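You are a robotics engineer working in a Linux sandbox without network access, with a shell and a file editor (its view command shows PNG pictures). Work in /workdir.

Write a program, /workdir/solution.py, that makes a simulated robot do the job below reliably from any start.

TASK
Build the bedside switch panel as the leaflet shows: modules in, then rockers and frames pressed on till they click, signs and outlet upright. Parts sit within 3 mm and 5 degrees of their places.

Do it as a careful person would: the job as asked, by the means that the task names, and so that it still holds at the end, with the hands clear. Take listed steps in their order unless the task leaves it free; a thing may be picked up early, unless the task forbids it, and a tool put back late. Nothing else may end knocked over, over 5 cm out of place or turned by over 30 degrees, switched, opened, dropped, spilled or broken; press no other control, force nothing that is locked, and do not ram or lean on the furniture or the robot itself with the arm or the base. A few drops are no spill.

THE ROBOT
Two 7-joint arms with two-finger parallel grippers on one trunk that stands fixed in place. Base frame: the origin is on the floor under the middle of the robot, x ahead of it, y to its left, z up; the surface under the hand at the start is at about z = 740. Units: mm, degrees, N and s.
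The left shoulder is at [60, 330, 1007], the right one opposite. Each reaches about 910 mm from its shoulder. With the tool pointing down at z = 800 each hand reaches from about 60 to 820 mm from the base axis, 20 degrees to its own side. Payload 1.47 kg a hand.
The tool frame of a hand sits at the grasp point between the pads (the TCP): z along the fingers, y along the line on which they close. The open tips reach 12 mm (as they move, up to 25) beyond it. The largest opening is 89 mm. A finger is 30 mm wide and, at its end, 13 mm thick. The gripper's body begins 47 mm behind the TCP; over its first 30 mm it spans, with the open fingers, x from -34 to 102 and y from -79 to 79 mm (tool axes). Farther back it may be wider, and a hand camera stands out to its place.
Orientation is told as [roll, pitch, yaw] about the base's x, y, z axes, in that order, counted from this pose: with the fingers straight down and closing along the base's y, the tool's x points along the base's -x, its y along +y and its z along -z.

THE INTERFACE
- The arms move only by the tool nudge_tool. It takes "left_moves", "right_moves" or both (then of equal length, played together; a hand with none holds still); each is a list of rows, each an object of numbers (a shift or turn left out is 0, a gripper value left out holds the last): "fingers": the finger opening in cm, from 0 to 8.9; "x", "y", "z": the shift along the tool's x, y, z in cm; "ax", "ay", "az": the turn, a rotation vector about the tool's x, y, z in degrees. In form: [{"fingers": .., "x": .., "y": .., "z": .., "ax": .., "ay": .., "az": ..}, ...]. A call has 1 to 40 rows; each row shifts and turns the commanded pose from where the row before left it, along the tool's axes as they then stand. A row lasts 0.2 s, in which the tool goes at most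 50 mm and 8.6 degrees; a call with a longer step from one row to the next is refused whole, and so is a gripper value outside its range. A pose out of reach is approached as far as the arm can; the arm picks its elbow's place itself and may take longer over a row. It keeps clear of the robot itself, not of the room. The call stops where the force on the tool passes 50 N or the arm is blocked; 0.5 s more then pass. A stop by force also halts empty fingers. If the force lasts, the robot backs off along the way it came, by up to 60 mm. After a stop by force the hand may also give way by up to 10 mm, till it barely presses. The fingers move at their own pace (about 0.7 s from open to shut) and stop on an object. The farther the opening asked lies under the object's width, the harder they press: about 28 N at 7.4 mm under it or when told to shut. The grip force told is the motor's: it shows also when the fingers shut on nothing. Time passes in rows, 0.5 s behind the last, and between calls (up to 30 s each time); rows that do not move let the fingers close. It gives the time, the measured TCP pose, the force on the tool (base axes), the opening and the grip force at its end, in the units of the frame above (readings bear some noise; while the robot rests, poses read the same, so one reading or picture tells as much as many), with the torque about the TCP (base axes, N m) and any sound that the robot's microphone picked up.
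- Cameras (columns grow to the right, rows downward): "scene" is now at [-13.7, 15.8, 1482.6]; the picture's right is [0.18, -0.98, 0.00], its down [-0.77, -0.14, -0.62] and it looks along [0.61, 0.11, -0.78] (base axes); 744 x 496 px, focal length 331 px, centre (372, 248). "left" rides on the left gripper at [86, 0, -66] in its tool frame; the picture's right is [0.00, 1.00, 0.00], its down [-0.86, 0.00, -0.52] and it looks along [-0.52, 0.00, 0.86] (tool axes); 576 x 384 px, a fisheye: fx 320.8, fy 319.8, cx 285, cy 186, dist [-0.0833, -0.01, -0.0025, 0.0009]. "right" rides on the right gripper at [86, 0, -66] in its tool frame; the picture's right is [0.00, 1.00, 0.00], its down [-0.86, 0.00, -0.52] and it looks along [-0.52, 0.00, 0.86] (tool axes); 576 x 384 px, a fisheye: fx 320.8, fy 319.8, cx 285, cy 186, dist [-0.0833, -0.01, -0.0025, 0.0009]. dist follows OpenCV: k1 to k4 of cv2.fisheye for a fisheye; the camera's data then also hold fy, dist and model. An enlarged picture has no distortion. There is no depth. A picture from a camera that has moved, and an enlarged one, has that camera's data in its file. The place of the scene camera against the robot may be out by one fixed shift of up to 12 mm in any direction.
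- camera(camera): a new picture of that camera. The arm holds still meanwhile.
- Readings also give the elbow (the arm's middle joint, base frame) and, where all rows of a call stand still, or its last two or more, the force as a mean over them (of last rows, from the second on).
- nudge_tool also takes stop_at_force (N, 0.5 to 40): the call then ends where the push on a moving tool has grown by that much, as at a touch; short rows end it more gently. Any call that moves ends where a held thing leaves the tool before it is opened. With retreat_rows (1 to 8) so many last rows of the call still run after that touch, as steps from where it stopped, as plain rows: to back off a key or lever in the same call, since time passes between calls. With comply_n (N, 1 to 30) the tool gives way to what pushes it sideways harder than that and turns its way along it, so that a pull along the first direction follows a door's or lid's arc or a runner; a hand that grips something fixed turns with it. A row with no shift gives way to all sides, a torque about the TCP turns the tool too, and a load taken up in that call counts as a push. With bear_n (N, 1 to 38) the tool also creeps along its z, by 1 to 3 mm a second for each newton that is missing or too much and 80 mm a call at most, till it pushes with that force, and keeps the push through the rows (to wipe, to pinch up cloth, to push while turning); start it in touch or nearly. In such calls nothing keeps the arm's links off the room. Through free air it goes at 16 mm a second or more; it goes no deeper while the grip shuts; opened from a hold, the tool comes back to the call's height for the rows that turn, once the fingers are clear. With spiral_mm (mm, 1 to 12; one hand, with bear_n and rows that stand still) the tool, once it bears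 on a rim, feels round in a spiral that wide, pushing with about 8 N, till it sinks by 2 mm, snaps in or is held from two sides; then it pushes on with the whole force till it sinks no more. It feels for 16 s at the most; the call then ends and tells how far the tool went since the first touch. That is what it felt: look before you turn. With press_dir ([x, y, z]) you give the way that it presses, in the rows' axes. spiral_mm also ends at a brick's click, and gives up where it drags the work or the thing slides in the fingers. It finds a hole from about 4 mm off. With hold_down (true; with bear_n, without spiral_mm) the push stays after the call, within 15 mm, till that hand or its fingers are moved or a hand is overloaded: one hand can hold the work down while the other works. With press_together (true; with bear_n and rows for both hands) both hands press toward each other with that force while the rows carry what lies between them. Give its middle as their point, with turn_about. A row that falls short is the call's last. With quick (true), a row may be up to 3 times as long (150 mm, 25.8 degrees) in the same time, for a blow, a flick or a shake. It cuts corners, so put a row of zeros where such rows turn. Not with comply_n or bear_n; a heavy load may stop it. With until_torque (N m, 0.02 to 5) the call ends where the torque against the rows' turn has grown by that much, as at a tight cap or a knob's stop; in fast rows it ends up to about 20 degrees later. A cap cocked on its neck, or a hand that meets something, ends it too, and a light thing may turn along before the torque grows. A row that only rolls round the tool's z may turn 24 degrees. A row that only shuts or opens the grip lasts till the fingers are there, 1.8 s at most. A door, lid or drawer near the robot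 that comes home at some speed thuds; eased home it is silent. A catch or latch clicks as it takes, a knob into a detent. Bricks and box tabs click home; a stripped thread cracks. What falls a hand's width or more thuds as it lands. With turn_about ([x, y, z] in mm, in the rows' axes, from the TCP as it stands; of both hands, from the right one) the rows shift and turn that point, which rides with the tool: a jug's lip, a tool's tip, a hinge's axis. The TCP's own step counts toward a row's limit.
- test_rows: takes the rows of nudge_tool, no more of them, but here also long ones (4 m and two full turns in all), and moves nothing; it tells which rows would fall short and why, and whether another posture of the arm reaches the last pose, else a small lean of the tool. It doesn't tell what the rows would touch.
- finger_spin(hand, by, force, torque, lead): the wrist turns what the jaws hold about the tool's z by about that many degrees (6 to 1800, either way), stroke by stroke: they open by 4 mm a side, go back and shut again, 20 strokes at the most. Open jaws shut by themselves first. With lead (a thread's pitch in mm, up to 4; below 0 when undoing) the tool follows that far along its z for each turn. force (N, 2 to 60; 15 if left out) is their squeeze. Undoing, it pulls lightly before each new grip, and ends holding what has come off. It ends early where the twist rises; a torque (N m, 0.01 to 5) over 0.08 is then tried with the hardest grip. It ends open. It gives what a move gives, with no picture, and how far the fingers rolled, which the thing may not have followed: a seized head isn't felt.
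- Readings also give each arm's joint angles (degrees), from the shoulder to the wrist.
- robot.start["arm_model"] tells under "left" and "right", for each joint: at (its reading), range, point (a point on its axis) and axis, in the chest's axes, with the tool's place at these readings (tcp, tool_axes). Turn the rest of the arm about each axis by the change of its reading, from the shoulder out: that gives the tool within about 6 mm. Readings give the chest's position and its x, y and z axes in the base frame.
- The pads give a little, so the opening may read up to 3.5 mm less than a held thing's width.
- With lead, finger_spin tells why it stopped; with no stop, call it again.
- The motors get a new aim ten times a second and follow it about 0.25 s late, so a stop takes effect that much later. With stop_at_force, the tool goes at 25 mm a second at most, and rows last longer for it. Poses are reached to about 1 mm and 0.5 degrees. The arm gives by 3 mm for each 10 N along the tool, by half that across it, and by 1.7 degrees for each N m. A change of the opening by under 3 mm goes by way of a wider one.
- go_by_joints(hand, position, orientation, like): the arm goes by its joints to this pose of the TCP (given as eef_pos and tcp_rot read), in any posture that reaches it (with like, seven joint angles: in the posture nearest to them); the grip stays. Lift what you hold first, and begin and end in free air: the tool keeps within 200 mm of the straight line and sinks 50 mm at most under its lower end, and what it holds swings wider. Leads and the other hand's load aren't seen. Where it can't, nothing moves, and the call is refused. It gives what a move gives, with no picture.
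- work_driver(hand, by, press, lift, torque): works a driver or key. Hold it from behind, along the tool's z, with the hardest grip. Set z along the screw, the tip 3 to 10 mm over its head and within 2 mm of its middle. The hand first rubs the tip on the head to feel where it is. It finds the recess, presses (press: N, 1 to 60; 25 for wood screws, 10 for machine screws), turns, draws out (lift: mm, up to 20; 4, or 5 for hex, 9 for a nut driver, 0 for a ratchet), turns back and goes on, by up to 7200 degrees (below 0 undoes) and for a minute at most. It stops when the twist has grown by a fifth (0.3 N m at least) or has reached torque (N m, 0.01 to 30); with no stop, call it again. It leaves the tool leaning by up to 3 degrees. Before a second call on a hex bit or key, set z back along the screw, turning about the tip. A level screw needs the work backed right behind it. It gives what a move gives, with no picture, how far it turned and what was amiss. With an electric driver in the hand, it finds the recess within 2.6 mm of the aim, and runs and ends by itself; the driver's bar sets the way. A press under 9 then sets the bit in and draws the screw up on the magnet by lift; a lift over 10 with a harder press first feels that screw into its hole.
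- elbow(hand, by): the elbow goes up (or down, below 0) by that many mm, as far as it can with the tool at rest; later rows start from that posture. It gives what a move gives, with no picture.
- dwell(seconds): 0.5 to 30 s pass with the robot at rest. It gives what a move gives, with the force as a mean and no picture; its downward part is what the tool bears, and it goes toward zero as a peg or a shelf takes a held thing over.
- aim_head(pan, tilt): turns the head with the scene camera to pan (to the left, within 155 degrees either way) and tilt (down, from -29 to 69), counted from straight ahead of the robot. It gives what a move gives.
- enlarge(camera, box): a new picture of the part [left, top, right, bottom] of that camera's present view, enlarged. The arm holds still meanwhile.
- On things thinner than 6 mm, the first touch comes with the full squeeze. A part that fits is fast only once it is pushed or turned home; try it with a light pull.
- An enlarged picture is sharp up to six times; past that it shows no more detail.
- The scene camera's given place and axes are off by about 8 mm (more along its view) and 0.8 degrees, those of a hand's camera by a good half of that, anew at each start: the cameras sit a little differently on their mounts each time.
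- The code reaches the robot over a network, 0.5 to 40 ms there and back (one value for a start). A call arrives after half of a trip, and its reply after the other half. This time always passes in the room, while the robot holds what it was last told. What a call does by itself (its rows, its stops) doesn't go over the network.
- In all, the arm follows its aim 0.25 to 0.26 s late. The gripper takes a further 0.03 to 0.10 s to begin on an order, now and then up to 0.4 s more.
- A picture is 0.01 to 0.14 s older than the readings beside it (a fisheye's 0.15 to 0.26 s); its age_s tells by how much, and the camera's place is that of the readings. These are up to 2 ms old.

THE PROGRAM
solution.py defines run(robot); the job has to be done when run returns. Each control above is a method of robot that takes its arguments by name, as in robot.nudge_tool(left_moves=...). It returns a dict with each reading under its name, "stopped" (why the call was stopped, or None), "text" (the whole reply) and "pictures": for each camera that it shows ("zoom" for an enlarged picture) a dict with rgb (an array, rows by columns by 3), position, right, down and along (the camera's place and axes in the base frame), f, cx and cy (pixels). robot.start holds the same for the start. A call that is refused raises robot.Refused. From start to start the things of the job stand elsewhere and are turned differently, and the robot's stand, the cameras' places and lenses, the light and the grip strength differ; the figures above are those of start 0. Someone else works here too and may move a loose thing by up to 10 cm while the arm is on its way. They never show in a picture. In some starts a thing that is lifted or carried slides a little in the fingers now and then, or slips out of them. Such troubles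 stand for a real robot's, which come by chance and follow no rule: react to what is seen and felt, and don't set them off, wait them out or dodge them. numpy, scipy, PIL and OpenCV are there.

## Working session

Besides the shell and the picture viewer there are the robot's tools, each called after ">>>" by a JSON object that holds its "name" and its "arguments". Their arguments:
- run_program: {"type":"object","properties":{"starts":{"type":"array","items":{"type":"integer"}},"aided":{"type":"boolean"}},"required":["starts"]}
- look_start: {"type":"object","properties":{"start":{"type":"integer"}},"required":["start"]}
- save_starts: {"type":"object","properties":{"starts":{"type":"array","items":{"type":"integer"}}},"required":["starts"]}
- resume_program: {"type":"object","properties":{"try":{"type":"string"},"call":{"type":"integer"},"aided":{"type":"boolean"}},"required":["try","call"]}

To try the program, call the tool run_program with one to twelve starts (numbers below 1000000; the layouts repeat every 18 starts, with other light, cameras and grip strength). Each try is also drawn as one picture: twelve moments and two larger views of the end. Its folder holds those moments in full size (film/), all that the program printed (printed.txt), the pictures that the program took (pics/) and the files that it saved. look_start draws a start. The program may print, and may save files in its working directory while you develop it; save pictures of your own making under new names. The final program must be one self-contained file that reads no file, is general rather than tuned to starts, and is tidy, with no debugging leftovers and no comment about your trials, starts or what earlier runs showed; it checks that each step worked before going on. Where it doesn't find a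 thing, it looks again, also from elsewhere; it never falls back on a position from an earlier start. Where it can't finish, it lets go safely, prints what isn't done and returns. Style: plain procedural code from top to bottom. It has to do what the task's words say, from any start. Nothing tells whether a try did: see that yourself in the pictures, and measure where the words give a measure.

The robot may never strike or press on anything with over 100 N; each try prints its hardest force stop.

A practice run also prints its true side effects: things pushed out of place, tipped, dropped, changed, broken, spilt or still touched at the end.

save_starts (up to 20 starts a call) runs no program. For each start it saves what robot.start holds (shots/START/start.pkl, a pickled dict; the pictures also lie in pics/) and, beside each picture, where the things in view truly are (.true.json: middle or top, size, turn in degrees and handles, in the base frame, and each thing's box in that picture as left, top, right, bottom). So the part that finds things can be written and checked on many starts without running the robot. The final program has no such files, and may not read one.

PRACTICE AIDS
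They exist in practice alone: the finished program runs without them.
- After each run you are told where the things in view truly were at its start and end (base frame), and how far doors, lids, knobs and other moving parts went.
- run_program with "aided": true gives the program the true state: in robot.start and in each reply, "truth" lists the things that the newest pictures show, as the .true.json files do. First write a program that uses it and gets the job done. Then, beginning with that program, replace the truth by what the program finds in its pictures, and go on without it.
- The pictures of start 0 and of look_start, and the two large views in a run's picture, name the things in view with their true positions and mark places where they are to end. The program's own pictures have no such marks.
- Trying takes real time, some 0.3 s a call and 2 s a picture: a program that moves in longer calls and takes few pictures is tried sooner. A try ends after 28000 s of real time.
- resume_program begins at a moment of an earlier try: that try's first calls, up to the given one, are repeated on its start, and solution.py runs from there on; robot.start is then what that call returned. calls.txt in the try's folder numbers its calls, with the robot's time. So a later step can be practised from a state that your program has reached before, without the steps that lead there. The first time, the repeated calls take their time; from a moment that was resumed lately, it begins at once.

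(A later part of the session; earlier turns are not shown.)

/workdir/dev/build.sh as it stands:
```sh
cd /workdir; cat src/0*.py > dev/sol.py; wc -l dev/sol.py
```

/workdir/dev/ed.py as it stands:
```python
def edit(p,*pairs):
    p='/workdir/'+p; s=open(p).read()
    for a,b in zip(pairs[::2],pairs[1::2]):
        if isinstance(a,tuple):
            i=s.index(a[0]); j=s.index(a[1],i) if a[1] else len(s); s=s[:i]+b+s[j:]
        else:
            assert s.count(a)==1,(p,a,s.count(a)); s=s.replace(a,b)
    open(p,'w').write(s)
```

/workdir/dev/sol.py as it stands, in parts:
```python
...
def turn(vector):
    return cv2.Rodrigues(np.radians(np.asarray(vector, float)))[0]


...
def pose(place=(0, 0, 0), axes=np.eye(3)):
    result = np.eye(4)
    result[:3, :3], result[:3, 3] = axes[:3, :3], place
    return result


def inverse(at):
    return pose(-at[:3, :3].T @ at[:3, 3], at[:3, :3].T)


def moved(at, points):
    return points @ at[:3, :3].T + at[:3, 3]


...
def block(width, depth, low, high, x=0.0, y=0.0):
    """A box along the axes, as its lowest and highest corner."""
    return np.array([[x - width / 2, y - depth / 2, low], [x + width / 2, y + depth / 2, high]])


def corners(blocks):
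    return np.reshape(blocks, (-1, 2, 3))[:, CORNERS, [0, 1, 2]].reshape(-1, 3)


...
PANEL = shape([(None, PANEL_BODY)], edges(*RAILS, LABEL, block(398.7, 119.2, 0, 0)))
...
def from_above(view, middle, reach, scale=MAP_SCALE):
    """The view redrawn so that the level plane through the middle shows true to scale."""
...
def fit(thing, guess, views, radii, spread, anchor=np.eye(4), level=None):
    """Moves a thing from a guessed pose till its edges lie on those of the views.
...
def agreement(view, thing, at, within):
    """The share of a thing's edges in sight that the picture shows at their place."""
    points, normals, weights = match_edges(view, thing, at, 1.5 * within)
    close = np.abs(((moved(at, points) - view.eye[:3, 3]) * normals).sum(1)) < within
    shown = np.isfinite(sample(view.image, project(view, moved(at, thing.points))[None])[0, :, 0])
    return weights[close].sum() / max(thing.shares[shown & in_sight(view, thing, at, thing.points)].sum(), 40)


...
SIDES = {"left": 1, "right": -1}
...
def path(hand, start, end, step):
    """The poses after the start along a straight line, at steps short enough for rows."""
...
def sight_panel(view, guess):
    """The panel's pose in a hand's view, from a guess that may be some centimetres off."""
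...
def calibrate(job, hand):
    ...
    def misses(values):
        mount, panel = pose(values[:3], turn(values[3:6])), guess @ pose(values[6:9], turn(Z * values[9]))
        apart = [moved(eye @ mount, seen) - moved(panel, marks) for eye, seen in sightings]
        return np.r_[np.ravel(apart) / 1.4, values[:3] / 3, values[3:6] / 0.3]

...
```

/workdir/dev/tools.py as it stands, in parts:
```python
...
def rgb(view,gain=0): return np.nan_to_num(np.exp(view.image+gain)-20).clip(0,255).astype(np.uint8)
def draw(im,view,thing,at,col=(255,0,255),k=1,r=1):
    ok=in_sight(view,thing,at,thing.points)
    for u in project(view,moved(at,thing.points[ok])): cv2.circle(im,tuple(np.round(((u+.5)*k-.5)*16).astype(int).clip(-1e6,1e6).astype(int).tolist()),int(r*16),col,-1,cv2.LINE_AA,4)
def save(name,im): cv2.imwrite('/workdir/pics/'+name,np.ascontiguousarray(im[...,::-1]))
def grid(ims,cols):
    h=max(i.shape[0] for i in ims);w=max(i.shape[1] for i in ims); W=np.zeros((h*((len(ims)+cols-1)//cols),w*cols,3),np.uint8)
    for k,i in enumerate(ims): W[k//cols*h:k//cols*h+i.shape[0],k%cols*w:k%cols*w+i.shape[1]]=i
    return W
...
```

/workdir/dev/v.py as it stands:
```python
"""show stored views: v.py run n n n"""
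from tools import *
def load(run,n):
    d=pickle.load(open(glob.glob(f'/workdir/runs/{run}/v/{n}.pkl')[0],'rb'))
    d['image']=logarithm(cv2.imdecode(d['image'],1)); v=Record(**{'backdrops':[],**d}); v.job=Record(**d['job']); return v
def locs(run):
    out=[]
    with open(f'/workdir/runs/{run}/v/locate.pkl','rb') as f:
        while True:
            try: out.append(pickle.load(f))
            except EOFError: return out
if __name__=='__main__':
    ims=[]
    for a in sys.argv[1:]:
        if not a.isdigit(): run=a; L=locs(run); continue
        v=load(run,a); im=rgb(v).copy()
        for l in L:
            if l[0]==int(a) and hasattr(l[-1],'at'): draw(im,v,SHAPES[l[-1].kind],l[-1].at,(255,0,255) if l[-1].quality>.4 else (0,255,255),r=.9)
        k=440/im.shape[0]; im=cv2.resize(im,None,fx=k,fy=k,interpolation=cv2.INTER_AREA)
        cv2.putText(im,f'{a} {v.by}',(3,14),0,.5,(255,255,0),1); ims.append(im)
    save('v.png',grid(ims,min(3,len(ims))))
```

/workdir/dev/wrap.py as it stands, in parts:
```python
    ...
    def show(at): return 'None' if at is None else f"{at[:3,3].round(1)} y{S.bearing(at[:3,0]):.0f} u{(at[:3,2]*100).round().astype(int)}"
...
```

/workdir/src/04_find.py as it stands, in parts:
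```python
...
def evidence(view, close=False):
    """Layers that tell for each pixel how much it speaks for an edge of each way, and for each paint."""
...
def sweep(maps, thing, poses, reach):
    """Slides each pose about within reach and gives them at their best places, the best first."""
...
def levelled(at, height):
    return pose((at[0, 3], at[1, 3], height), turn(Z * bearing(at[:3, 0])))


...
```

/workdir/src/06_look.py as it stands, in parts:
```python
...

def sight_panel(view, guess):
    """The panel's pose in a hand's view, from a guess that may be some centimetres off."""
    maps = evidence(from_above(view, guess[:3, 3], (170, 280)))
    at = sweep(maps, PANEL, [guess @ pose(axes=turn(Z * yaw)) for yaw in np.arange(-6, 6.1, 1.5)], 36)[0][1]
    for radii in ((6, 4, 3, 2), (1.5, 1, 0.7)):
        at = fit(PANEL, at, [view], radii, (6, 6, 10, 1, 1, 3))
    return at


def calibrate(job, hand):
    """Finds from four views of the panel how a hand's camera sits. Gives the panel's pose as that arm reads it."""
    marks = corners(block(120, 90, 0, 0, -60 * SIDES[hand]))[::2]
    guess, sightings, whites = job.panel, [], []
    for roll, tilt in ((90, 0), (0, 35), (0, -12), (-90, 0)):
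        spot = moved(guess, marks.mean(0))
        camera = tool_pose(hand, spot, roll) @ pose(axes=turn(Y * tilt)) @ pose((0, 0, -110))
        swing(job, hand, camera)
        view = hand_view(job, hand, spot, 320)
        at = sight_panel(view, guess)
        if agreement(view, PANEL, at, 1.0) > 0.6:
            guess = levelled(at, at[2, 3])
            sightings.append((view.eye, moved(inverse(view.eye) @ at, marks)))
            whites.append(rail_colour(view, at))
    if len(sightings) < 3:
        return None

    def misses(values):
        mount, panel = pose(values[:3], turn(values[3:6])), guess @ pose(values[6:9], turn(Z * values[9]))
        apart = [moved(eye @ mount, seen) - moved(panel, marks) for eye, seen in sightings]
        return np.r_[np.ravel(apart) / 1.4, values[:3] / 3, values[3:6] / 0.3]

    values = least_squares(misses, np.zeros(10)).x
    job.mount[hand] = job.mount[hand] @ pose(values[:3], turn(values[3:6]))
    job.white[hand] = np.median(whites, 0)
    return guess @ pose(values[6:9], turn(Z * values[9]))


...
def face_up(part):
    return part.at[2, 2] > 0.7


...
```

>>> {"name": "run_program", "arguments": {"starts": [1,4,5,6]}}

```text
start 1: the program ran to its end; ended at 93 s after 58 calls; force stops 0; side effects: none; picture: runs/022_start1/film.png
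truly, at the start (base frame, mm): wide switch module middle [763.0, 354.0, 757.0], turned -74.0 degrees; wide switch module middle [696.0, -160.0, 767.0], turned -144.0 degrees; wide switch module middle [440.0, 322.0, 767.0], turned -92.0 degrees; wide switch module middle [705.0, 146.0, 767.0], turned 85.0 degrees; narrow switch module middle [642.0, 125.0, 767.0], turned 28.0 degrees; narrow switch module middle [522.0, 332.0, 767.0], turned -116.0 degrees; narrow switch module middle [388.0, 50.0, 757.0], turned -8.0 degrees; outlet module middle [598.0, -143.0, 768.0], turned -90.0 degrees; wide rocker middle [725.0, 8.0, 752.0], turned -90.0 degrees; wide rocker middle [692.0, 331.0, 754.0], turned -145.0 degrees; wide rocker middle [805.0, -189.0, 744.0], turned 154.0 degrees; wide rocker middle [604.0, 192.0, 754.0], turned 75.0 degrees; narrow rocker middle [542.0, 386.0, 754.0], turned -108.0 degrees; narrow rocker middle [607.0, 50.0, 754.0], turned -103.0 degrees; narrow rocker middle [732.0, 67.0, 751.0], turned 115.0 degrees; cover frame middle [435.0, 440.0, 756.0], turned -160.0 degrees
truly, at the end (base frame, mm): wide switch module middle [763.0, 354.0, 757.0], turned -74.0 degrees; wide switch module middle [696.0, -160.0, 767.0], turned -144.0 degrees; wide switch module middle [440.0, 322.0, 767.0], turned -92.0 degrees; wide switch module middle [705.0, 146.0, 767.0], turned 85.0 degrees; narrow switch module middle [642.0, 125.0, 767.0], turned 28.0 degrees; narrow switch module middle [522.0, 332.0, 767.0], turned -116.0 degrees; narrow switch module middle [388.0, 50.0, 757.0], turned -8.0 degrees; outlet module middle [598.0, -143.0, 768.0], turned -90.0 degrees; wide rocker middle [725.0, 8.0, 752.0], turned -90.0 degrees; wide rocker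 middle [692.0, 331.0, 754.0], turned -145.0 degrees; wide rocker middle [805.0, -189.0, 744.0], turned 154.0 degrees; wide rocker middle [604.0, 192.0, 754.0], turned 75.0 degrees; narrow rocker middle [542.0, 386.0, 754.0], turned -108.0 degrees; narrow rocker middle [607.0, 50.0, 754.0], turned -103.0 degrees; narrow rocker middle [732.0, 67.0, 751.0], turned 115.0 degrees; cover frame middle [435.0, 440.0, 756.0], turned -160.0 degrees
CRASH  hand, part)
  File "/workdir/dev/wrap.py", line 17, in g
    t=time.process_time(); r=f(*a,**k); st.dt=time.process_time()-t; st.b=b
                             ~^^^^^^^^
  File "/workdir/runs/022_start1/sol_used.py", line 1030, in inspect
    tries = [] if part.fallen else [([part.kind] + twins * face_up(part), spot, 14), ([part.kind] + twins, spot, 15)]
                                                   ~~~~~~^~~~~~~~~~~~~~~
TypeError: can't multiply sequence by non-int of type 'numpy.bool'

real 134 cpu 31;

start 4: the program ran to its end; ended at 89 s after 57 calls; force stops 0; side effects: none; picture: runs/022_start4/film.png
truly, at the start (base frame, mm): wide switch module middle [432.0, -28.0, 767.0], turned 115.0 degrees; wide switch module middle [516.0, -319.0, 767.0], turned 107.0 degrees; wide switch module middle [521.0, 94.0, 767.0], turned 29.0 degrees; wide switch module middle [525.0, -140.0, 767.0], turned -5.0 degrees; narrow switch module middle [448.0, 117.0, 767.0], turned -90.0 degrees; narrow switch module middle [456.0, -162.0, 767.0], turned -2.0 degrees; narrow switch module middle [587.0, 252.0, 762.0], turned 55.0 degrees; outlet module middle [487.0, -246.0, 768.0], turned -107.0 degrees; wide rocker middle [286.0, -300.0, 754.0], turned 9.0 degrees; wide rocker middle [446.0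, 53.0, 754.0], turned 73.0 degrees; wide rocker middle [589.0, -333.0, 750.0], turned -54.0 degrees; wide rocker middle [572.0, 19.0, 753.0], turned 33.0 degrees; narrow rocker middle [412.0, 202.0, 754.0], turned 103.0 degrees; narrow rocker middle [579.0, -419.0, 749.0], turned 180.0 degrees; narrow rocker middle [582.0, -186.0, 751.0], turned -117.0 degrees; cover frame middle [293.0, 246.0, 756.0], turned 42.0 degrees
truly, at the end (base frame, mm): wide switch module middle [432.0, -28.0, 767.0], turned 115.0 degrees; wide switch module middle [516.0, -319.0, 767.0], turned 107.0 degrees; wide switch module middle [521.0, 94.0, 767.0], turned 29.0 degrees; wide switch module middle [525.0, -140.0, 767.0], turned -5.0 degrees; narrow switch module middle [448.0, 117.0, 767.0], turned -90.0 degrees; narrow switch module middle [456.0, -162.0, 767.0], turned -2.0 degrees; narrow switch module middle [587.0, 252.0, 762.0], turned 55.0 degrees; outlet module middle [487.0, -246.0, 768.0], turned -107.0 degrees; wide rocker middle [286.0, -300.0, 754.0], turned 9.0 degrees; wide rocker middle [446.0, 53.0, 754.0], turned 73.0 degrees; wide rocker middle [589.0, -333.0, 750.0], turned -54.0 degrees; wide rocker middle [572.0, 19.0, 753.0], turned 33.0 degrees; narrow rocker middle [412.0, 202.0, 754.0], turned 103.0 degrees; narrow rocker middle [579.0, -419.0, 749.0], turned 180.0 degrees; narrow rocker middle [582.0, -186.0, 751.0], turned -117.0 degrees; cover frame middle [293.0, 246.0, 756.0], turned 42.0 degrees
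CRASH  hand, part)
  File "/workdir/dev/wrap.py", line 17, in g
    t=time.process_time(); r=f(*a,**k); st.dt=time.process_time()-t; st.b=b
                             ~^^^^^^^^
  File "/workdir/runs/022_start4/sol_used.py", line 1030, in inspect
    tries = [] if part.fallen else [([part.kind] + twins * face_up(part), spot, 14), ([part.kind] + twins, spot, 15)]
                                                   ~~~~~~^~~~~~~~~~~~~~~
TypeError: can't multiply sequence by non-int of type 'numpy.bool'

real 132 cpu 29; refused right [ 275.2 -157.1  872.5] y39 u[ 45  36 -82]; rig

start 5: the program ran to its end; ended at 183 s after 152 calls; force stops 0; side effects: none; picture: runs/022_start5/film.png
truly, at the start (base frame, mm): wide switch module middle [448.0, 132.0, 767.0], turned -90.0 degrees; wide switch module middle [563.0, -276.0, 767.0], turned 11.0 degrees; wide switch module middle [566.0, 271.0, 767.0], turned -165.0 degrees; wide switch module middle [454.0, 196.0, 767.0], turned 38.0 degrees; narrow switch module middle [482.0, 287.0, 767.0], turned -170.0 degrees; narrow switch module middle [545.0, 175.0, 767.0], turned -120.0 degrees; narrow switch module middle [237.0, 111.0, 757.0], turned 16.0 degrees; outlet module middle [455.0, -102.0, 768.0], turned 113.0 degrees; wide rocker middle [558.0, -25.0, 754.0], turned -146.0 degrees; wide rocker middle [568.0, 35.0, 754.0], turned 83.0 degrees; wide rocker middle [577.0, -97.0, 752.0], turned 124.0 degrees; wide rocker middle [605.0, 144.0, 744.0], turned -6.0 degrees; narrow rocker middle [565.0, 400.0, 754.0], turned -56.0 degrees; narrow rocker middle [638.0, -177.0, 744.0], turned 142.0 degrees; narrow rocker middle [534.0, -203.0, 754.0], turned -80.0 degrees; cover frame middle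 [325.0, 436.0, 756.0], turned -75.0 degrees
truly, at the end (base frame, mm): wide switch module middle [448.0, 132.0, 767.0], turned -90.0 degrees; wide switch module middle [563.0, -276.0, 767.0], turned 11.0 degrees; wide switch module middle [566.0, 271.0, 767.0], turned -165.0 degrees; wide switch module middle [454.0, 196.0, 767.0], turned 38.0 degrees; narrow switch module middle [482.0, 287.0, 767.0], turned -170.0 degrees; narrow switch module middle [545.0, 175.0, 767.0], turned -120.0 degrees; narrow switch module middle [237.0, 111.0, 757.0], turned 16.0 degrees; outlet module middle [455.0, -102.0, 768.0], turned 113.0 degrees; wide rocker middle [558.0, -25.0, 754.0], turned -146.0 degrees; wide rocker middle [568.0, 35.0, 754.0], turned 83.0 degrees; wide rocker middle [577.0, -97.0, 752.0], turned 124.0 degrees; wide rocker middle [605.0, 144.0, 744.0], turned -6.0 degrees; narrow rocker middle [565.0, 400.0, 754.0], turned -56.0 degrees; narrow rocker middle [638.0, -177.0, 744.0], turned 142.0 degrees; narrow rocker middle [534.0, -203.0, 754.0], turned -80.0 degrees; cover frame middle [325.0, 436.0, 756.0], turned -75.0 degrees
Not done: the panel was not found, so nothing was put in.
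real 233 cpu 27; refused left [280.7 182.8 863. ] y-34 u[ 48 -32 -82]; left h

start 6: the program ran to its end; ended at 89 s after 57 calls; force stops 0; side effects: none; picture: runs/022_start6/film.png
truly, at the start (base frame, mm): wide switch module middle [519.0, 11.0, 767.0], turned 54.0 degrees; wide switch module middle [522.0, -182.0, 767.0], turned 110.0 degrees; wide switch module middle [548.0, 275.0, 767.0], turned -23.0 degrees; wide switch module middle [459.0, -182.0, 767.0], turned 6.0 degrees; narrow switch module middle [419.0, 75.0, 767.0], turned -12.0 degrees; narrow switch module middle [589.0, -123.0, 762.0], turned 94.0 degrees; narrow switch module middle [448.0, 7.0, 767.0], turned 176.0 degrees; outlet module middle [448.0, -293.0, 768.0], turned -90.0 degrees; wide rocker middle [518.0, -66.0, 754.0], turned 66.0 degrees; wide rocker middle [528.0, 80.0, 754.0], turned -90.0 degrees; wide rocker middle [594.0, -277.0, 744.0], turned 175.0 degrees; wide rocker middle [591.0, 42.0, 744.0], turned -178.0 degrees; narrow rocker middle [619.0, 206.0, 744.0], turned -31.0 degrees; narrow rocker middle [563.0, -388.0, 754.0], turned 126.0 degrees; narrow rocker middle [586.0, -32.0, 744.0], turned -16.0 degrees; cover frame middle [285.0, 219.0, 756.0], turned -18.0 degrees
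truly, at the end (base frame, mm): wide switch module middle [519.0, 11.0, 767.0], turned 54.0 degrees; wide switch module middle [522.0, -182.0, 767.0], turned 110.0 degrees; wide switch module middle [548.0, 275.0, 767.0], turned -23.0 degrees; wide switch module middle [459.0, -182.0, 767.0], turned 6.0 degrees; narrow switch module middle [419.0, 75.0, 767.0], turned -12.0 degrees; narrow switch module middle [589.0, -123.0, 762.0], turned 94.0 degrees; narrow switch module middle [448.0, 7.0, 767.0], turned 176.0 degrees; outlet module middle [448.0, -293.0, 768.0], turned -90.0 degrees; wide rocker middle [518.0, -66.0, 754.0], turned 66.0 degrees; wide rocker middle [528.0, 80.0, 754.0], turned -90.0 degrees; wide rocker middle [594.0, -277.0, 744.0], turned 175.0 degrees; wide rocker middle [591.0, 42.0, 744.0], turned -178.0 degrees; narrow rocker middle [619.0, 206.0, 744.0], turned -31.0 degrees; narrow rocker middle [563.0, -388.0, 754.0], turned 126.0 degrees; narrow rocker middle [586.0, -32.0, 744.0], turned -16.0 degrees; cover frame middle [285.0, 219.0, 756.0], turned -18.0 degrees
CRASH  hand, part)
  File "/workdir/dev/wrap.py", line 17, in g
    t=time.process_time(); r=f(*a,**k); st.dt=time.process_time()-t; st.b=b
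                             ~^^^^^^^^
  File "/workdir/runs/022_start6/sol_used.py", line 1030, in inspect
    tries = [] if part.fallen else [([part.kind] + twins * face_up(part), spot, 14), ([part.kind] + twins, spot, 15)]
                                                   ~~~~~~^~~~~~~~~~~~~~~
TypeError: can't multiply sequence by non-int of type 'numpy.bool'

real 131 cpu 28; refused right [ 281.3 -157.7  869.4] y38 u[ 45  35 -82]; rig
```

```bash
cd /workdir/dev; python - <<'E'
from ed import edit
edit('src/06_look.py','''    tries = [] if part.fallen else [([part.kind] + twins * face_up(part), spot, 14), ([part.kind] + twins, spot, 15)]
''','''    tries = [] if part.fallen else [([part.kind] + (twins if face_up(part) else []), spot, 14), ([part.kind] + twins, spot, 15)]
''')
E
sh build.sh; cut -c1-260 ../runs/022_start5/log.txt | head -30; python v.py 021_start15 1 2>&1 >/dev/null; touch ../runs/022_start5/v/locate.pkl; python v.py 022_start5 2 3 4 5 6 7 8 9
```

```text
1789 dev/sol.py
   8.9 c13 head view 1
  19.7 c19 NOTE refused left [280.7 182.8 863. ] y-34 u[ 48 -32 -82]
  22.7 c20     nudge_tool ["left hand out of reach, approached as far as the arm can: row 4 (row 4: the arm would meet the robot's body; short by 5.0 mm and 8.0 degrees)"] F [0.3, 0.3, 0.2] op 89.1
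  22.7 c20 NOTE left hand out of reach, approached as far as the arm can: row 4 (row 4: the arm would meet
  65.7 c51 bearings False [330.   89.9 778. ] y-90 u[  0   0 100] mat  {'left': '[-3.4  2.1 -4. ] r[-0.1 -0.1 -0. ]', 'right': '[0. 0. 0.] r[0. 0. 0.]', 'scene': '[0. 0. 0.] r[0. 0. 0.]'} {'left': array([0. , 0. , 0.8]), 'right': array([0., 0., 0.])}
  66.8 c62 head view 10
  77.4 c68 NOTE refused left [277.5 185.2 868.4] y-34 u[ 48 -32 -82]
  80.3 c69     nudge_tool ["left hand out of reach, approached as far as the arm can: row 4 (row 4: the arm would meet the robot's body; short by 5.0 mm and 8.0 degrees)"] F [-0.3, 0.0, -0.1] op 89.1
  80.3 c69 NOTE left hand out of reach, approached as far as the arm can: row 4 (row 4: the arm would meet
 123.9 c100 bearings False [329.9  90.1 778. ] y-90 u[  0   0 100] mat  {'left': '[-3.5  2.5 -4.8] r[-0.1 -0.1 -0. ]', 'right': '[0. 0. 0.] r[0. 0. 0.]', 'scene': '[0. 0. 0.] r[0. 0. 0.]'} {'left': array([ 0. ,  0. , -0.1]), 'right': array([0., 0., 0.])}
 124.9 c111 head view 19
 136.0 c117 NOTE refused left [277.1 185.2 868.3] y-34 u[ 48 -32 -82]
 138.9 c118     nudge_tool ["left hand out of reach, approached as far as the arm can: row 4 (row 4: the arm would meet the robot's body; short by 6.0 mm and 8.0 degrees)"] F [0.3, 0.5, -0.5] op 89.1
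 138.9 c118 NOTE left hand out of reach, approached as far as the arm can: row 4 (row 4: the arm would meet
 183.1 c149 bearings False [329.7  90.1 778. ] y-90 u[  0   0 100] mat  {'left': '[-3.5  2.6 -5. ] r[-0.2 -0.1 -0. ]', 'right': '[0. 0. 0.] r[0. 0. 0.]', 'scene': '[0. 0. 0.] r[0. 0. 0.]'} {'left': array([ 0. ,  0. , -0.5]), 'right': array([0., 0., 0.])}
```

View /workdir/pics/v.png

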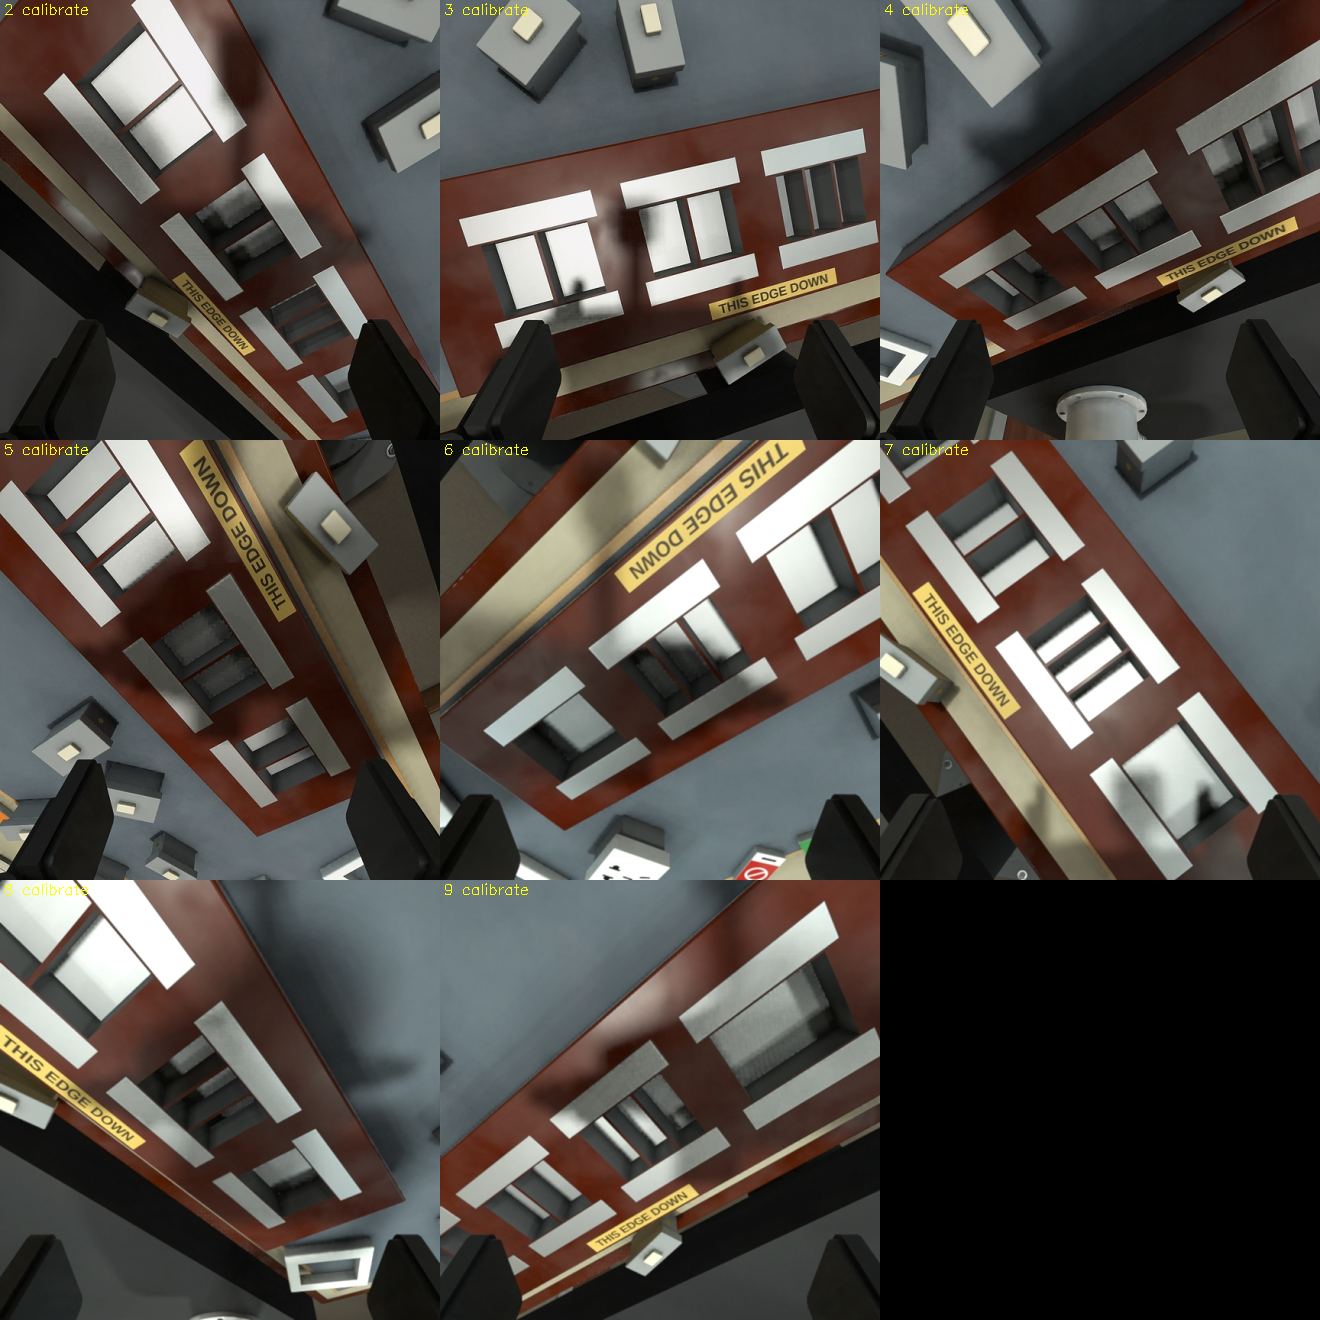

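```bash
cd /workdir/dev; cat > t33.py <<'E'
from v import *
run=sys.argv[1]
for base in map(int,sys.argv[2:]):
    guess=load(run,base).job.panel; print('guess',show(guess))
    for n in range(base,base+4):
        v=load(run,n); at=sight_panel(v,guess); a=agreement(v,PANEL,at,1.0)
        print(n,v.hand,show(at),round(a,2))
        if a>.6: guess=levelled(at,at[2,3])
E
python t33.py 022_start5 2 6 15
```

```text
guess [323.3  81.8 778. ] yaw -90.5 up [0. 0. 1.]
2 left [333.2  87.8 772.9] yaw -90.0 up [-0.01 -0.    1.  ] 0.99
3 left [331.2  85.  773.6] yaw -90.0 up [-0. -0.  1.] 0.99
4 left [326.8  87.5 772.4] yaw -89.9 up [0. 0. 1.] 0.97
5 left [326.9  92.  772.8] yaw -90.0 up [0.01 0.   1.  ] 0.99
guess [330.   89.9 778. ] yaw -90.0 up [0. 0. 1.]
6 right [335.5  79.  776.8] yaw -89.9 up [-0.03 -0.    1.  ] 0.47
7 right [326.3  85.1 778.5] yaw -89.9 up [0.   0.01 1.  ] 0.47
8 right [327.4  77.5 779.3] yaw -89.9 up [-0. -0.  1.] 0.5
9 right [333.2  85.4 782. ] yaw -89.7 up [-0.05  0.01  1.  ] 0.46
guess [329.9  90.1 778. ] yaw -90.0 up [0. 0. 1.]
15 right [325.6  79.5 783.1] yaw -89.7 up [-0.   -0.02  1.  ] 0.44
16 right [326.4  85.  778.6] yaw -89.9 up [0.   0.01 1.  ] 0.46
17 right [327.7  77.4 779.6] yaw -90.0 up [-0. -0.  1.] 0.5
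18 right [325.1  86.9 778.2] yaw -89.0 up [0.03 0.02 1.  ] 0.48
```

```bash
cd /workdir/dev; cat > t34.py <<'E'
from v import *
run='022_start5'; ims=[]
guess=load(run,6).job.panel
for n in (7,8):
    v=load(run,n); at=sight_panel(v,guess); im=rgb(v).copy(); draw(im,v,PANEL,at,r=1.3); draw(im,v,PANEL,guess,(0,255,0),r=1); ims.append(im)
    for dy in (0,-20,-40,-60,-80,20,40):
        a=sight_panel(v,guess@pose((-dy,0,0))); print(n,dy,show(a),round(agreement(v,PANEL,a,1),2))
save('v.png',grid(ims,2))
E
python t34.py
```

```text
7 0 [326.3  85.1 778.5] yaw -89.9 up [0.   0.01 1.  ] 0.47
7 -20 [326.3  85.1 778.5] yaw -89.9 up [0.   0.01 1.  ] 0.47
7 -40 [326.3  85.1 778.5] yaw -89.9 up [0.   0.01 1.  ] 0.47
7 -60 [326.5   4.2 779.9] yaw -90.0 up [ 0.   -0.01  1.  ] 0.41
7 -80 [326.5   4.2 779.9] yaw -90.0 up [ 0.   -0.01  1.  ] 0.41
7 20 [326.3  85.1 778.5] yaw -89.9 up [0.   0.01 1.  ] 0.47
7 40 [326.3  93.6 779.2] yaw -89.9 up [0.01 0.   1.  ] 0.43
8 0 [327.4  77.5 779.3] yaw -89.9 up [-0. -0.  1.] 0.5
8 -20 [327.4  77.5 779.3] yaw -89.9 up [-0. -0.  1.] 0.5
8 -40 [327.4  77.5 779.3] yaw -89.9 up [-0. -0.  1.] 0.5
8 -60 [313.5  60.2 781.6] yaw -89.6 up [-0.02 -0.    1.  ] 0.55
8 -80 [313.3  46.6 781. ] yaw -89.7 up [-0.01 -0.    1.  ] 0.56
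8 20 [327.4  77.5 779.3] yaw -89.9 up [-0. -0.  1.] 0.5
8 40 [330.6  96.  783.2] yaw -90.7 up [-0.   -0.02  1.  ] 0.49
```

View /workdir/pics/v.png

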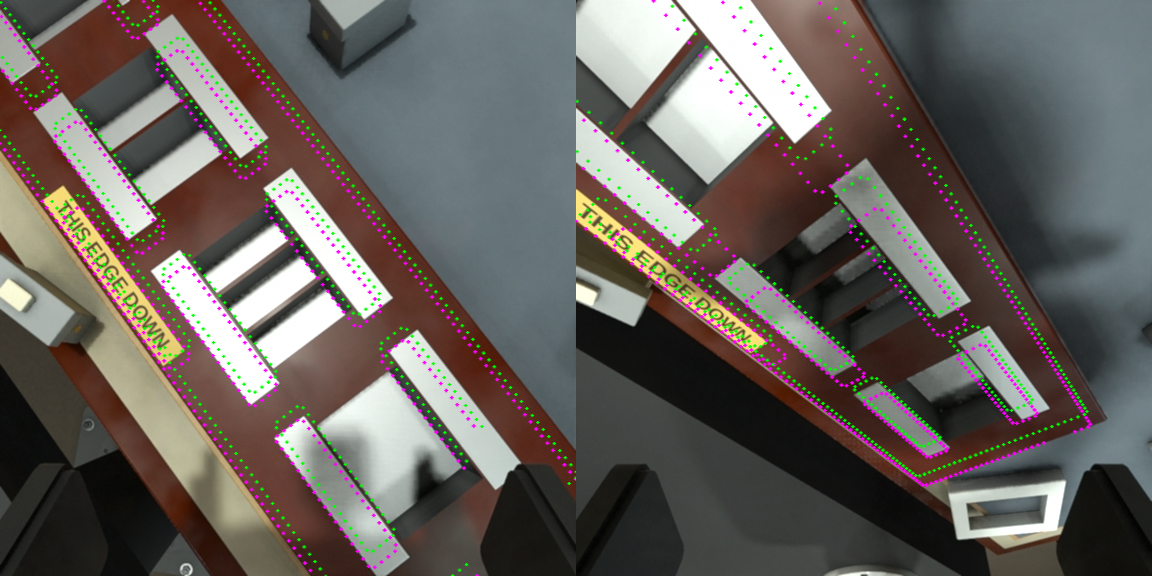

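```bash
cd /workdir; grep -h "bearings True" runs/01[4-9]*/log.txt runs/02*/log.txt | sed -e 's/.*bearings True//' -e "s/array//g; s/[']//g" -e 's/ u\[[^]]*\]//' -e 's/mat.*{left: \[\(.*\)scene.*} {/{\1 {/' | sed 's/  */ /g' | sort -u | cut -c1-200
```

```text
 [330. -59.7 778. ] y-90 {-0.9 2.6 8.2] r[-0.4 -0. -0. ], right: [-1.2 -1.8 0.9] r[-0.2 -0.1 0. ], {left: ([-0. , 0. , -0.9]), right: ([ 0.5, -0.1, 1.4])}
 [330. 89.8 778. ] y-90 { 2.2 0.5 -0.7] r[-0.2 0.1 -0. ], right: [ 2.5 -0.4 0.4] r[-0. 0.2 0. ], {left: ([-0., 0., -0.]), right: ([-0.9, -0.1, 1.3])}
 [330.1 -60.4 778. ] y-90 {-0.2 -0.5 6.6] r[-0.1 0.1 0. ], right: [2.1 1.4 6.8] r[-0.4 0.2 0.1], {left: ([-0. , -0. , -0.5]), right: ([-0.3, 0.1, 1. ])}
 [330.3 -60.2 778. ] y-90 {0. 1.8 4.9] r[-0.3 -0.2 -0.1], right: [-3.7 -0.3 -3.8] r[-0. -0. 0.], {left: ([ 0. , 0. , -0.4]), right: ([-0.7, -0.1, 1.6])}
 [330.3 40.1 778. ] y-90 {-2.2 -0.2 -0.6] r[-0.1 -0.2 -0.1], right: [-4.6 -1.7 -2.2] r[-0. -0.2 -0. ], {left: ([ 0. , 0. , -0.1]), right: ([0.7, 0.4, 1.5])}
 [330.3 40.1 778. ] y-90 {-2.2 -0.4 -0.4] r[-0.1 -0.2 -0.1], right: [-4.7 -1.5 -2.4] r[-0. -0.2 -0. ], {left: ([ 0., 0., -0.]), right: ([0.8, 0.3, 1.3])}
 [380. 139.7 778. ] y-90 {-5.4 3.5 4.9] r[-0.2 -0.2 -0. ], right: [0.8 0.3 4.6] r[-0.2 0. -0. ], {left: ([-0. , 0. , -0.6]), right: ([-0.6, 0.2, 0.7])}
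 [380.9 -10.1 778. ] y-90 {-0.3 0.3 -1.3] r[0. 0. 0.], right: [-2.5 0.4 -5.8] r[0. 0.1 0.1], {left: ([0. , 0. , 0.7]), right: ([ 0.4, -0.3, 1.8])}
 [380.9 -10.2 778. ] y-90 {-0.1 0.2 -1.2] r[-0. 0. -0.], right: [-2.6 -0.2 -5.1] r[-0.1 0. 0.1], {left: ([-0. , 0. , 0.7]), right: ([ 1. , -0.3, 1.7])}
 [429.3 40.1 778. ] y-90 {-0. -3.5 -4.4] r[ 0.2 -0. -0.1], right: [-1.5 -1.7 6.2] r[-0.1 0.2 0.1], {left: ([0., 0., 0.]), right: ([-0.5, 0.4, 0. ])}
 [429.9 139.9 778. ] y-90 {4. 2.8 7.6] r[-0.1 -0. -0.1], right: [-6.4 2.7 3.3] r[-0.2 0. 0.1], {left: ([-0. , 0. , -1.5]), right: ([-0.9, -0.1, 1. ])}
 [430. 90.3 778. ] y-90 { 0.6 -2.6 -0.7] r[ 0.1 -0.1 -0.1], right: [-3.6 -3.3 9.5] r[-0. -0. 0.1], {left: ([ 0. , 0. , -0.4]), right: ([ 0. , 0.1, -0.9])}
 [430.1 90.2 778. ] y-90 { 0.5 -2.7 -0.5] r[ 0.1 -0.1 -0.1], right: [-3.6 -3.5 9.6] r[-0. -0. 0.], {left: ([-0. , 0. , -0.2]), right: ([ 0.2, -0. , -0.6])}
 [430.2 139.5 778. ] y-90 {-4. 4.6 -3. ] r[-0.1 -0.2 -0.1], right: [ 0.5 0.9 -1.3] r[-0.2 0.2 0.1], {left: ([0. , 0. , 0.6]), right: ([-0.5, 0.2, 1.3])}
 [479.5 140. 778. ] y-90 {-4.3 -5.4 5.5] r[ 0. -0.1 -0. ], right: [-1.7 2.4 4.3] r[-0.3 -0. 0.1], {left: ([ 0. , 0. , -1.4]), right: ([-0. , 0.3, 0.5])}
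 [479.5 140. 778. ] y-90 {-4.3 -5.4 5.6] r[ 0. -0.1 -0. ], right: [-1.7 2.4 4.3] r[-0.3 -0. 0. ], {left: ([-0. , 0. , -1.4]), right: ([0. , 0.5, 0.6])}
 [479.7 90.4 778. ] y-90 {1.9 1.9 1.9] r[-0. 0. -0.], right: [-4.1 -4.8 -2.6] r[-0. -0.1 0. ], {left: ([-0. , 0. , 0.2]), right: ([-0.3, -0.1, 1.6])}
```

```bash
cd /workdir/dev; python - <<'E'
from ed import edit
edit('src/06_look.py',('def sight_panel','def calibrate'),'''def sight_panel(view, guess):
    """The panel's pose in a hand's view, from a guess that may be some centimetres off; and how well it agrees."""
    maps = evidence(from_above(view, guess[:3, 3], (170, 280)))
    fits = []
    for rise in (0, 7, -7, 14, -14):
        at = sweep(maps, PANEL, [guess @ pose(Z * rise, turn(Z * yaw)) for yaw in np.arange(-6, 6.1, 1.5)], 36)[0][1]
        for radii in ((6, 4, 3, 2), (1.5, 1, 0.7)):
            at = fit(PANEL, at, [view], radii, (6, 6, 10, 1, 1, 3))
        fits.append((at, agreement(view, PANEL, at, 1.0)))
        if fits[-1][1] > 0.9:
            break
    return max(fits, key=lambda one: one[1])


''','''        at = sight_panel(view, guess)
        if agreement(view, PANEL, at, 1.0) > 0.6:''','''        at, share = sight_panel(view, guess)
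        if share > 0.7:''')
E
sh build.sh; cat > t33.py <<'E'
from v import *
import os
cv2.setNumThreads(1)
def one(run):
    out=[]
    for base in (2,6):
        v=load(run,base); guess=v.job.panel; hand=v.hand; marks=corners(block(120,90,0,0,-60*SIDES[hand]))[::2]; S=[]; A=[]
        for n in range(base,base+4):
            v=load(run,n); at,a=sight_panel(v,guess); A.append(a)
            if a>.7: guess=levelled(at,at[2,3]); S.append((v.eye,moved(inverse(v.eye)@at,marks)))
        row=[]
        for pr,pa in (((3,3,3),.3),((5,5,9),.4),((15,15,25),.6)):
            def misses(values):
                mount, panel = pose(values[:3], turn(values[3:6])), guess @ pose(values[6:9], turn(Z * values[9]))
                return np.r_[np.ravel([moved(eye @ mount, seen) - moved(panel, marks) for eye, seen in S]) / 1.4, values[:3] / pr, values[3:6] / pa]
            x=least_squares(misses,np.zeros(10)).x; row.append((guess@pose(x[6:9]))[:3,3]); 
            if pr[0]==5: m=x[:6]
        out.append((np.array(row),m,min(A)))
    return out
if __name__=='__main__':
    from multiprocessing import Pool
    runs=[os.path.basename(r) for r in sorted(glob.glob('/workdir/runs/019*')+glob.glob('/workdir/runs/02*'))]
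    R=Pool(2).map(one,runs)
    for run,r in zip(runs,R): print(run,*[f'{x[0][:,2]-778} m{x[1][:3].round(1)} a{x[2]:.2f}' for x in r])
    for h in (0,1):
        P=np.array([r[h][0] for r in R]); P[...,0]=(P[...,0]-30+25)%50-25; P[...,1]=(P[...,1]-40+25)%50-25
        print(P.mean(0).ravel(),P.std(0).ravel())
E
python t33.py
```

```text
1794 dev/sol.py
019_start16 [-0.69 -0.54 -0.52] m[-0.2  0.2 -1.3] a0.95 [-2.05 -1.39 -1.29] m[-2.9  0.6 -6.3] a0.93
019_start3 [0.4  0.38 0.33] m[ 0.7 -2.7 -0.7] a0.95 [ 0.87 -0.38 -0.62] m[-3.8 -4.1 10.7] a0.96
020_start0 [-0.57 -0.03  0.13] m[-4.   5.  -3.4] a0.93 [-1.3  -1.11 -1.07] m[ 0.3  0.8 -1.5] a0.97
020_start11 [1.41 0.57 0.37] m[-4.5 -6.1  6.3] a0.95 [-0.54 -0.93 -0.95] m[-1.8  2.1  4.7] a0.95
020_start14 [0.09 0.15 0.15] m[-2.1 -0.3 -0.6] a0.95 [-1.52 -1.33 -1.34] m[-4.6 -1.8 -2.4] a0.94
020_start2 [ 0.37 -0.12 -0.15] m[0.2 1.3 5.4] a0.99 [-1.62 -1.07 -1.01] m[-4.  -0.1 -4.3] a0.94
021_start11 [1.42 0.56 0.36] m[-4.5 -6.1  6.3] a0.96 [-0.59 -0.98 -1.  ] m[-1.8  2.1  4.6] a0.95
021_start13 [-0.02  0.33  0.32] m[-0.  -3.4 -4.7] a0.94 [-0.04 -0.83 -0.97] m[-1.8 -2.2  7. ] a0.95
021_start14 [0.02 0.06 0.05] m[-2.1 -0.5 -0.5] a0.96 [-1.3  -1.07 -1.07] m[-4.8 -1.6 -2.7] a0.93
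021_start15 [1.47 0.72 0.67] m[4.3 2.6 8.3] a0.95 [-0.98 -1.24 -1.21] m[-6.9  2.6  3.6] a0.94
021_start8 [0.   0.19 0.23] m[ 2.3  0.3 -0.9] a0.95 [-1.34 -1.41 -1.43] m[ 2.4 -0.5  0.5] a0.98
021_start9 [0.62 0.21 0.23] m[-5.6  3.3  5.4] a0.95 [-0.74 -1.26 -1.33] m[ 0.8 -0.   5.1] a0.99
022_start1 [-0.18 -0.32 -0.31] m[2.  1.9 2. ] a0.98 [-1.63 -1.53 -1.61] m[-4.3 -5.1 -2.7] a0.91
022_start4 [ 0.5  -0.28 -0.4 ] m[-0.3 -0.9  7.3] a0.95 [-0.98 -1.93 -2.03] m[2.  0.7 7.7] a0.94
022_start5 [-0.76  0.08  0.25] m[-3.5  2.4 -4.8] a0.97 [ 0.77 -1.18 -1.47] m[-1.  -2.6 18. ] a0.97
022_start6 [0.87 0.07 0.01] m[-0.9  2.1  9. ] a1.00 [-1.38 -1.61 -1.69] m[-1.3 -2.2  1.1] a0.95
[  0.    -0.04 778.31   0.03  -0.04 778.13   0.07  -0.04 778.11] [0.38 0.24 0.7  0.36 0.23 0.33 0.34 0.23 0.31]
[  0.1   -0.15 777.1    0.1   -0.13 776.8    0.11  -0.13 776.74] [0.56 0.33 0.81 0.55 0.34 0.34 0.52 0.34 0.33]
```

```bash
cd /workdir/dev; python - <<'E'
from ed import edit
edit('src/06_look.py','for rise in (0, 7, -7, 14, -14):','for rise in (0, 7, -7, 14, -14, 21, -21, 28, -28):','1.5)], 36)[0][1]','1.5)], 42)[0][1]',
'values[:3] / 3, values[3:6] / 0.3]','values[:3] / (15, 15, 25), values[3:6] / 0.6]')
E
sh build.sh; python t32.py 021_start15 69 74 021_start11 83 84 | grep '\*'; python -m pyflakes sol.py 2>&1 | head
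```

```text
1794 dev/sol.py
* 14 yellow rocker [575.6  80.7 749.9] yaw 93.6 up [-0.  0.  1.] L750 w179 q0.87 a1.00
* 14 purple rocker [647.1 267.9 750. ] yaw -169.1 up [-0. -0.  1.] L750 w163 q0.78 a0.98
* 14 yellow rocker [728.4 342.7 745.8] yaw -6.0 up [ 0.56 -0.08  0.82] L740 w161 q0.82 a1.00
* 14 yellow rocker [645.4 283.6 749.9] yaw -4.7 up [-0. -0.  1.] L750 w170 q0.83 a1.00
python3.13: No module named pyflakes
```

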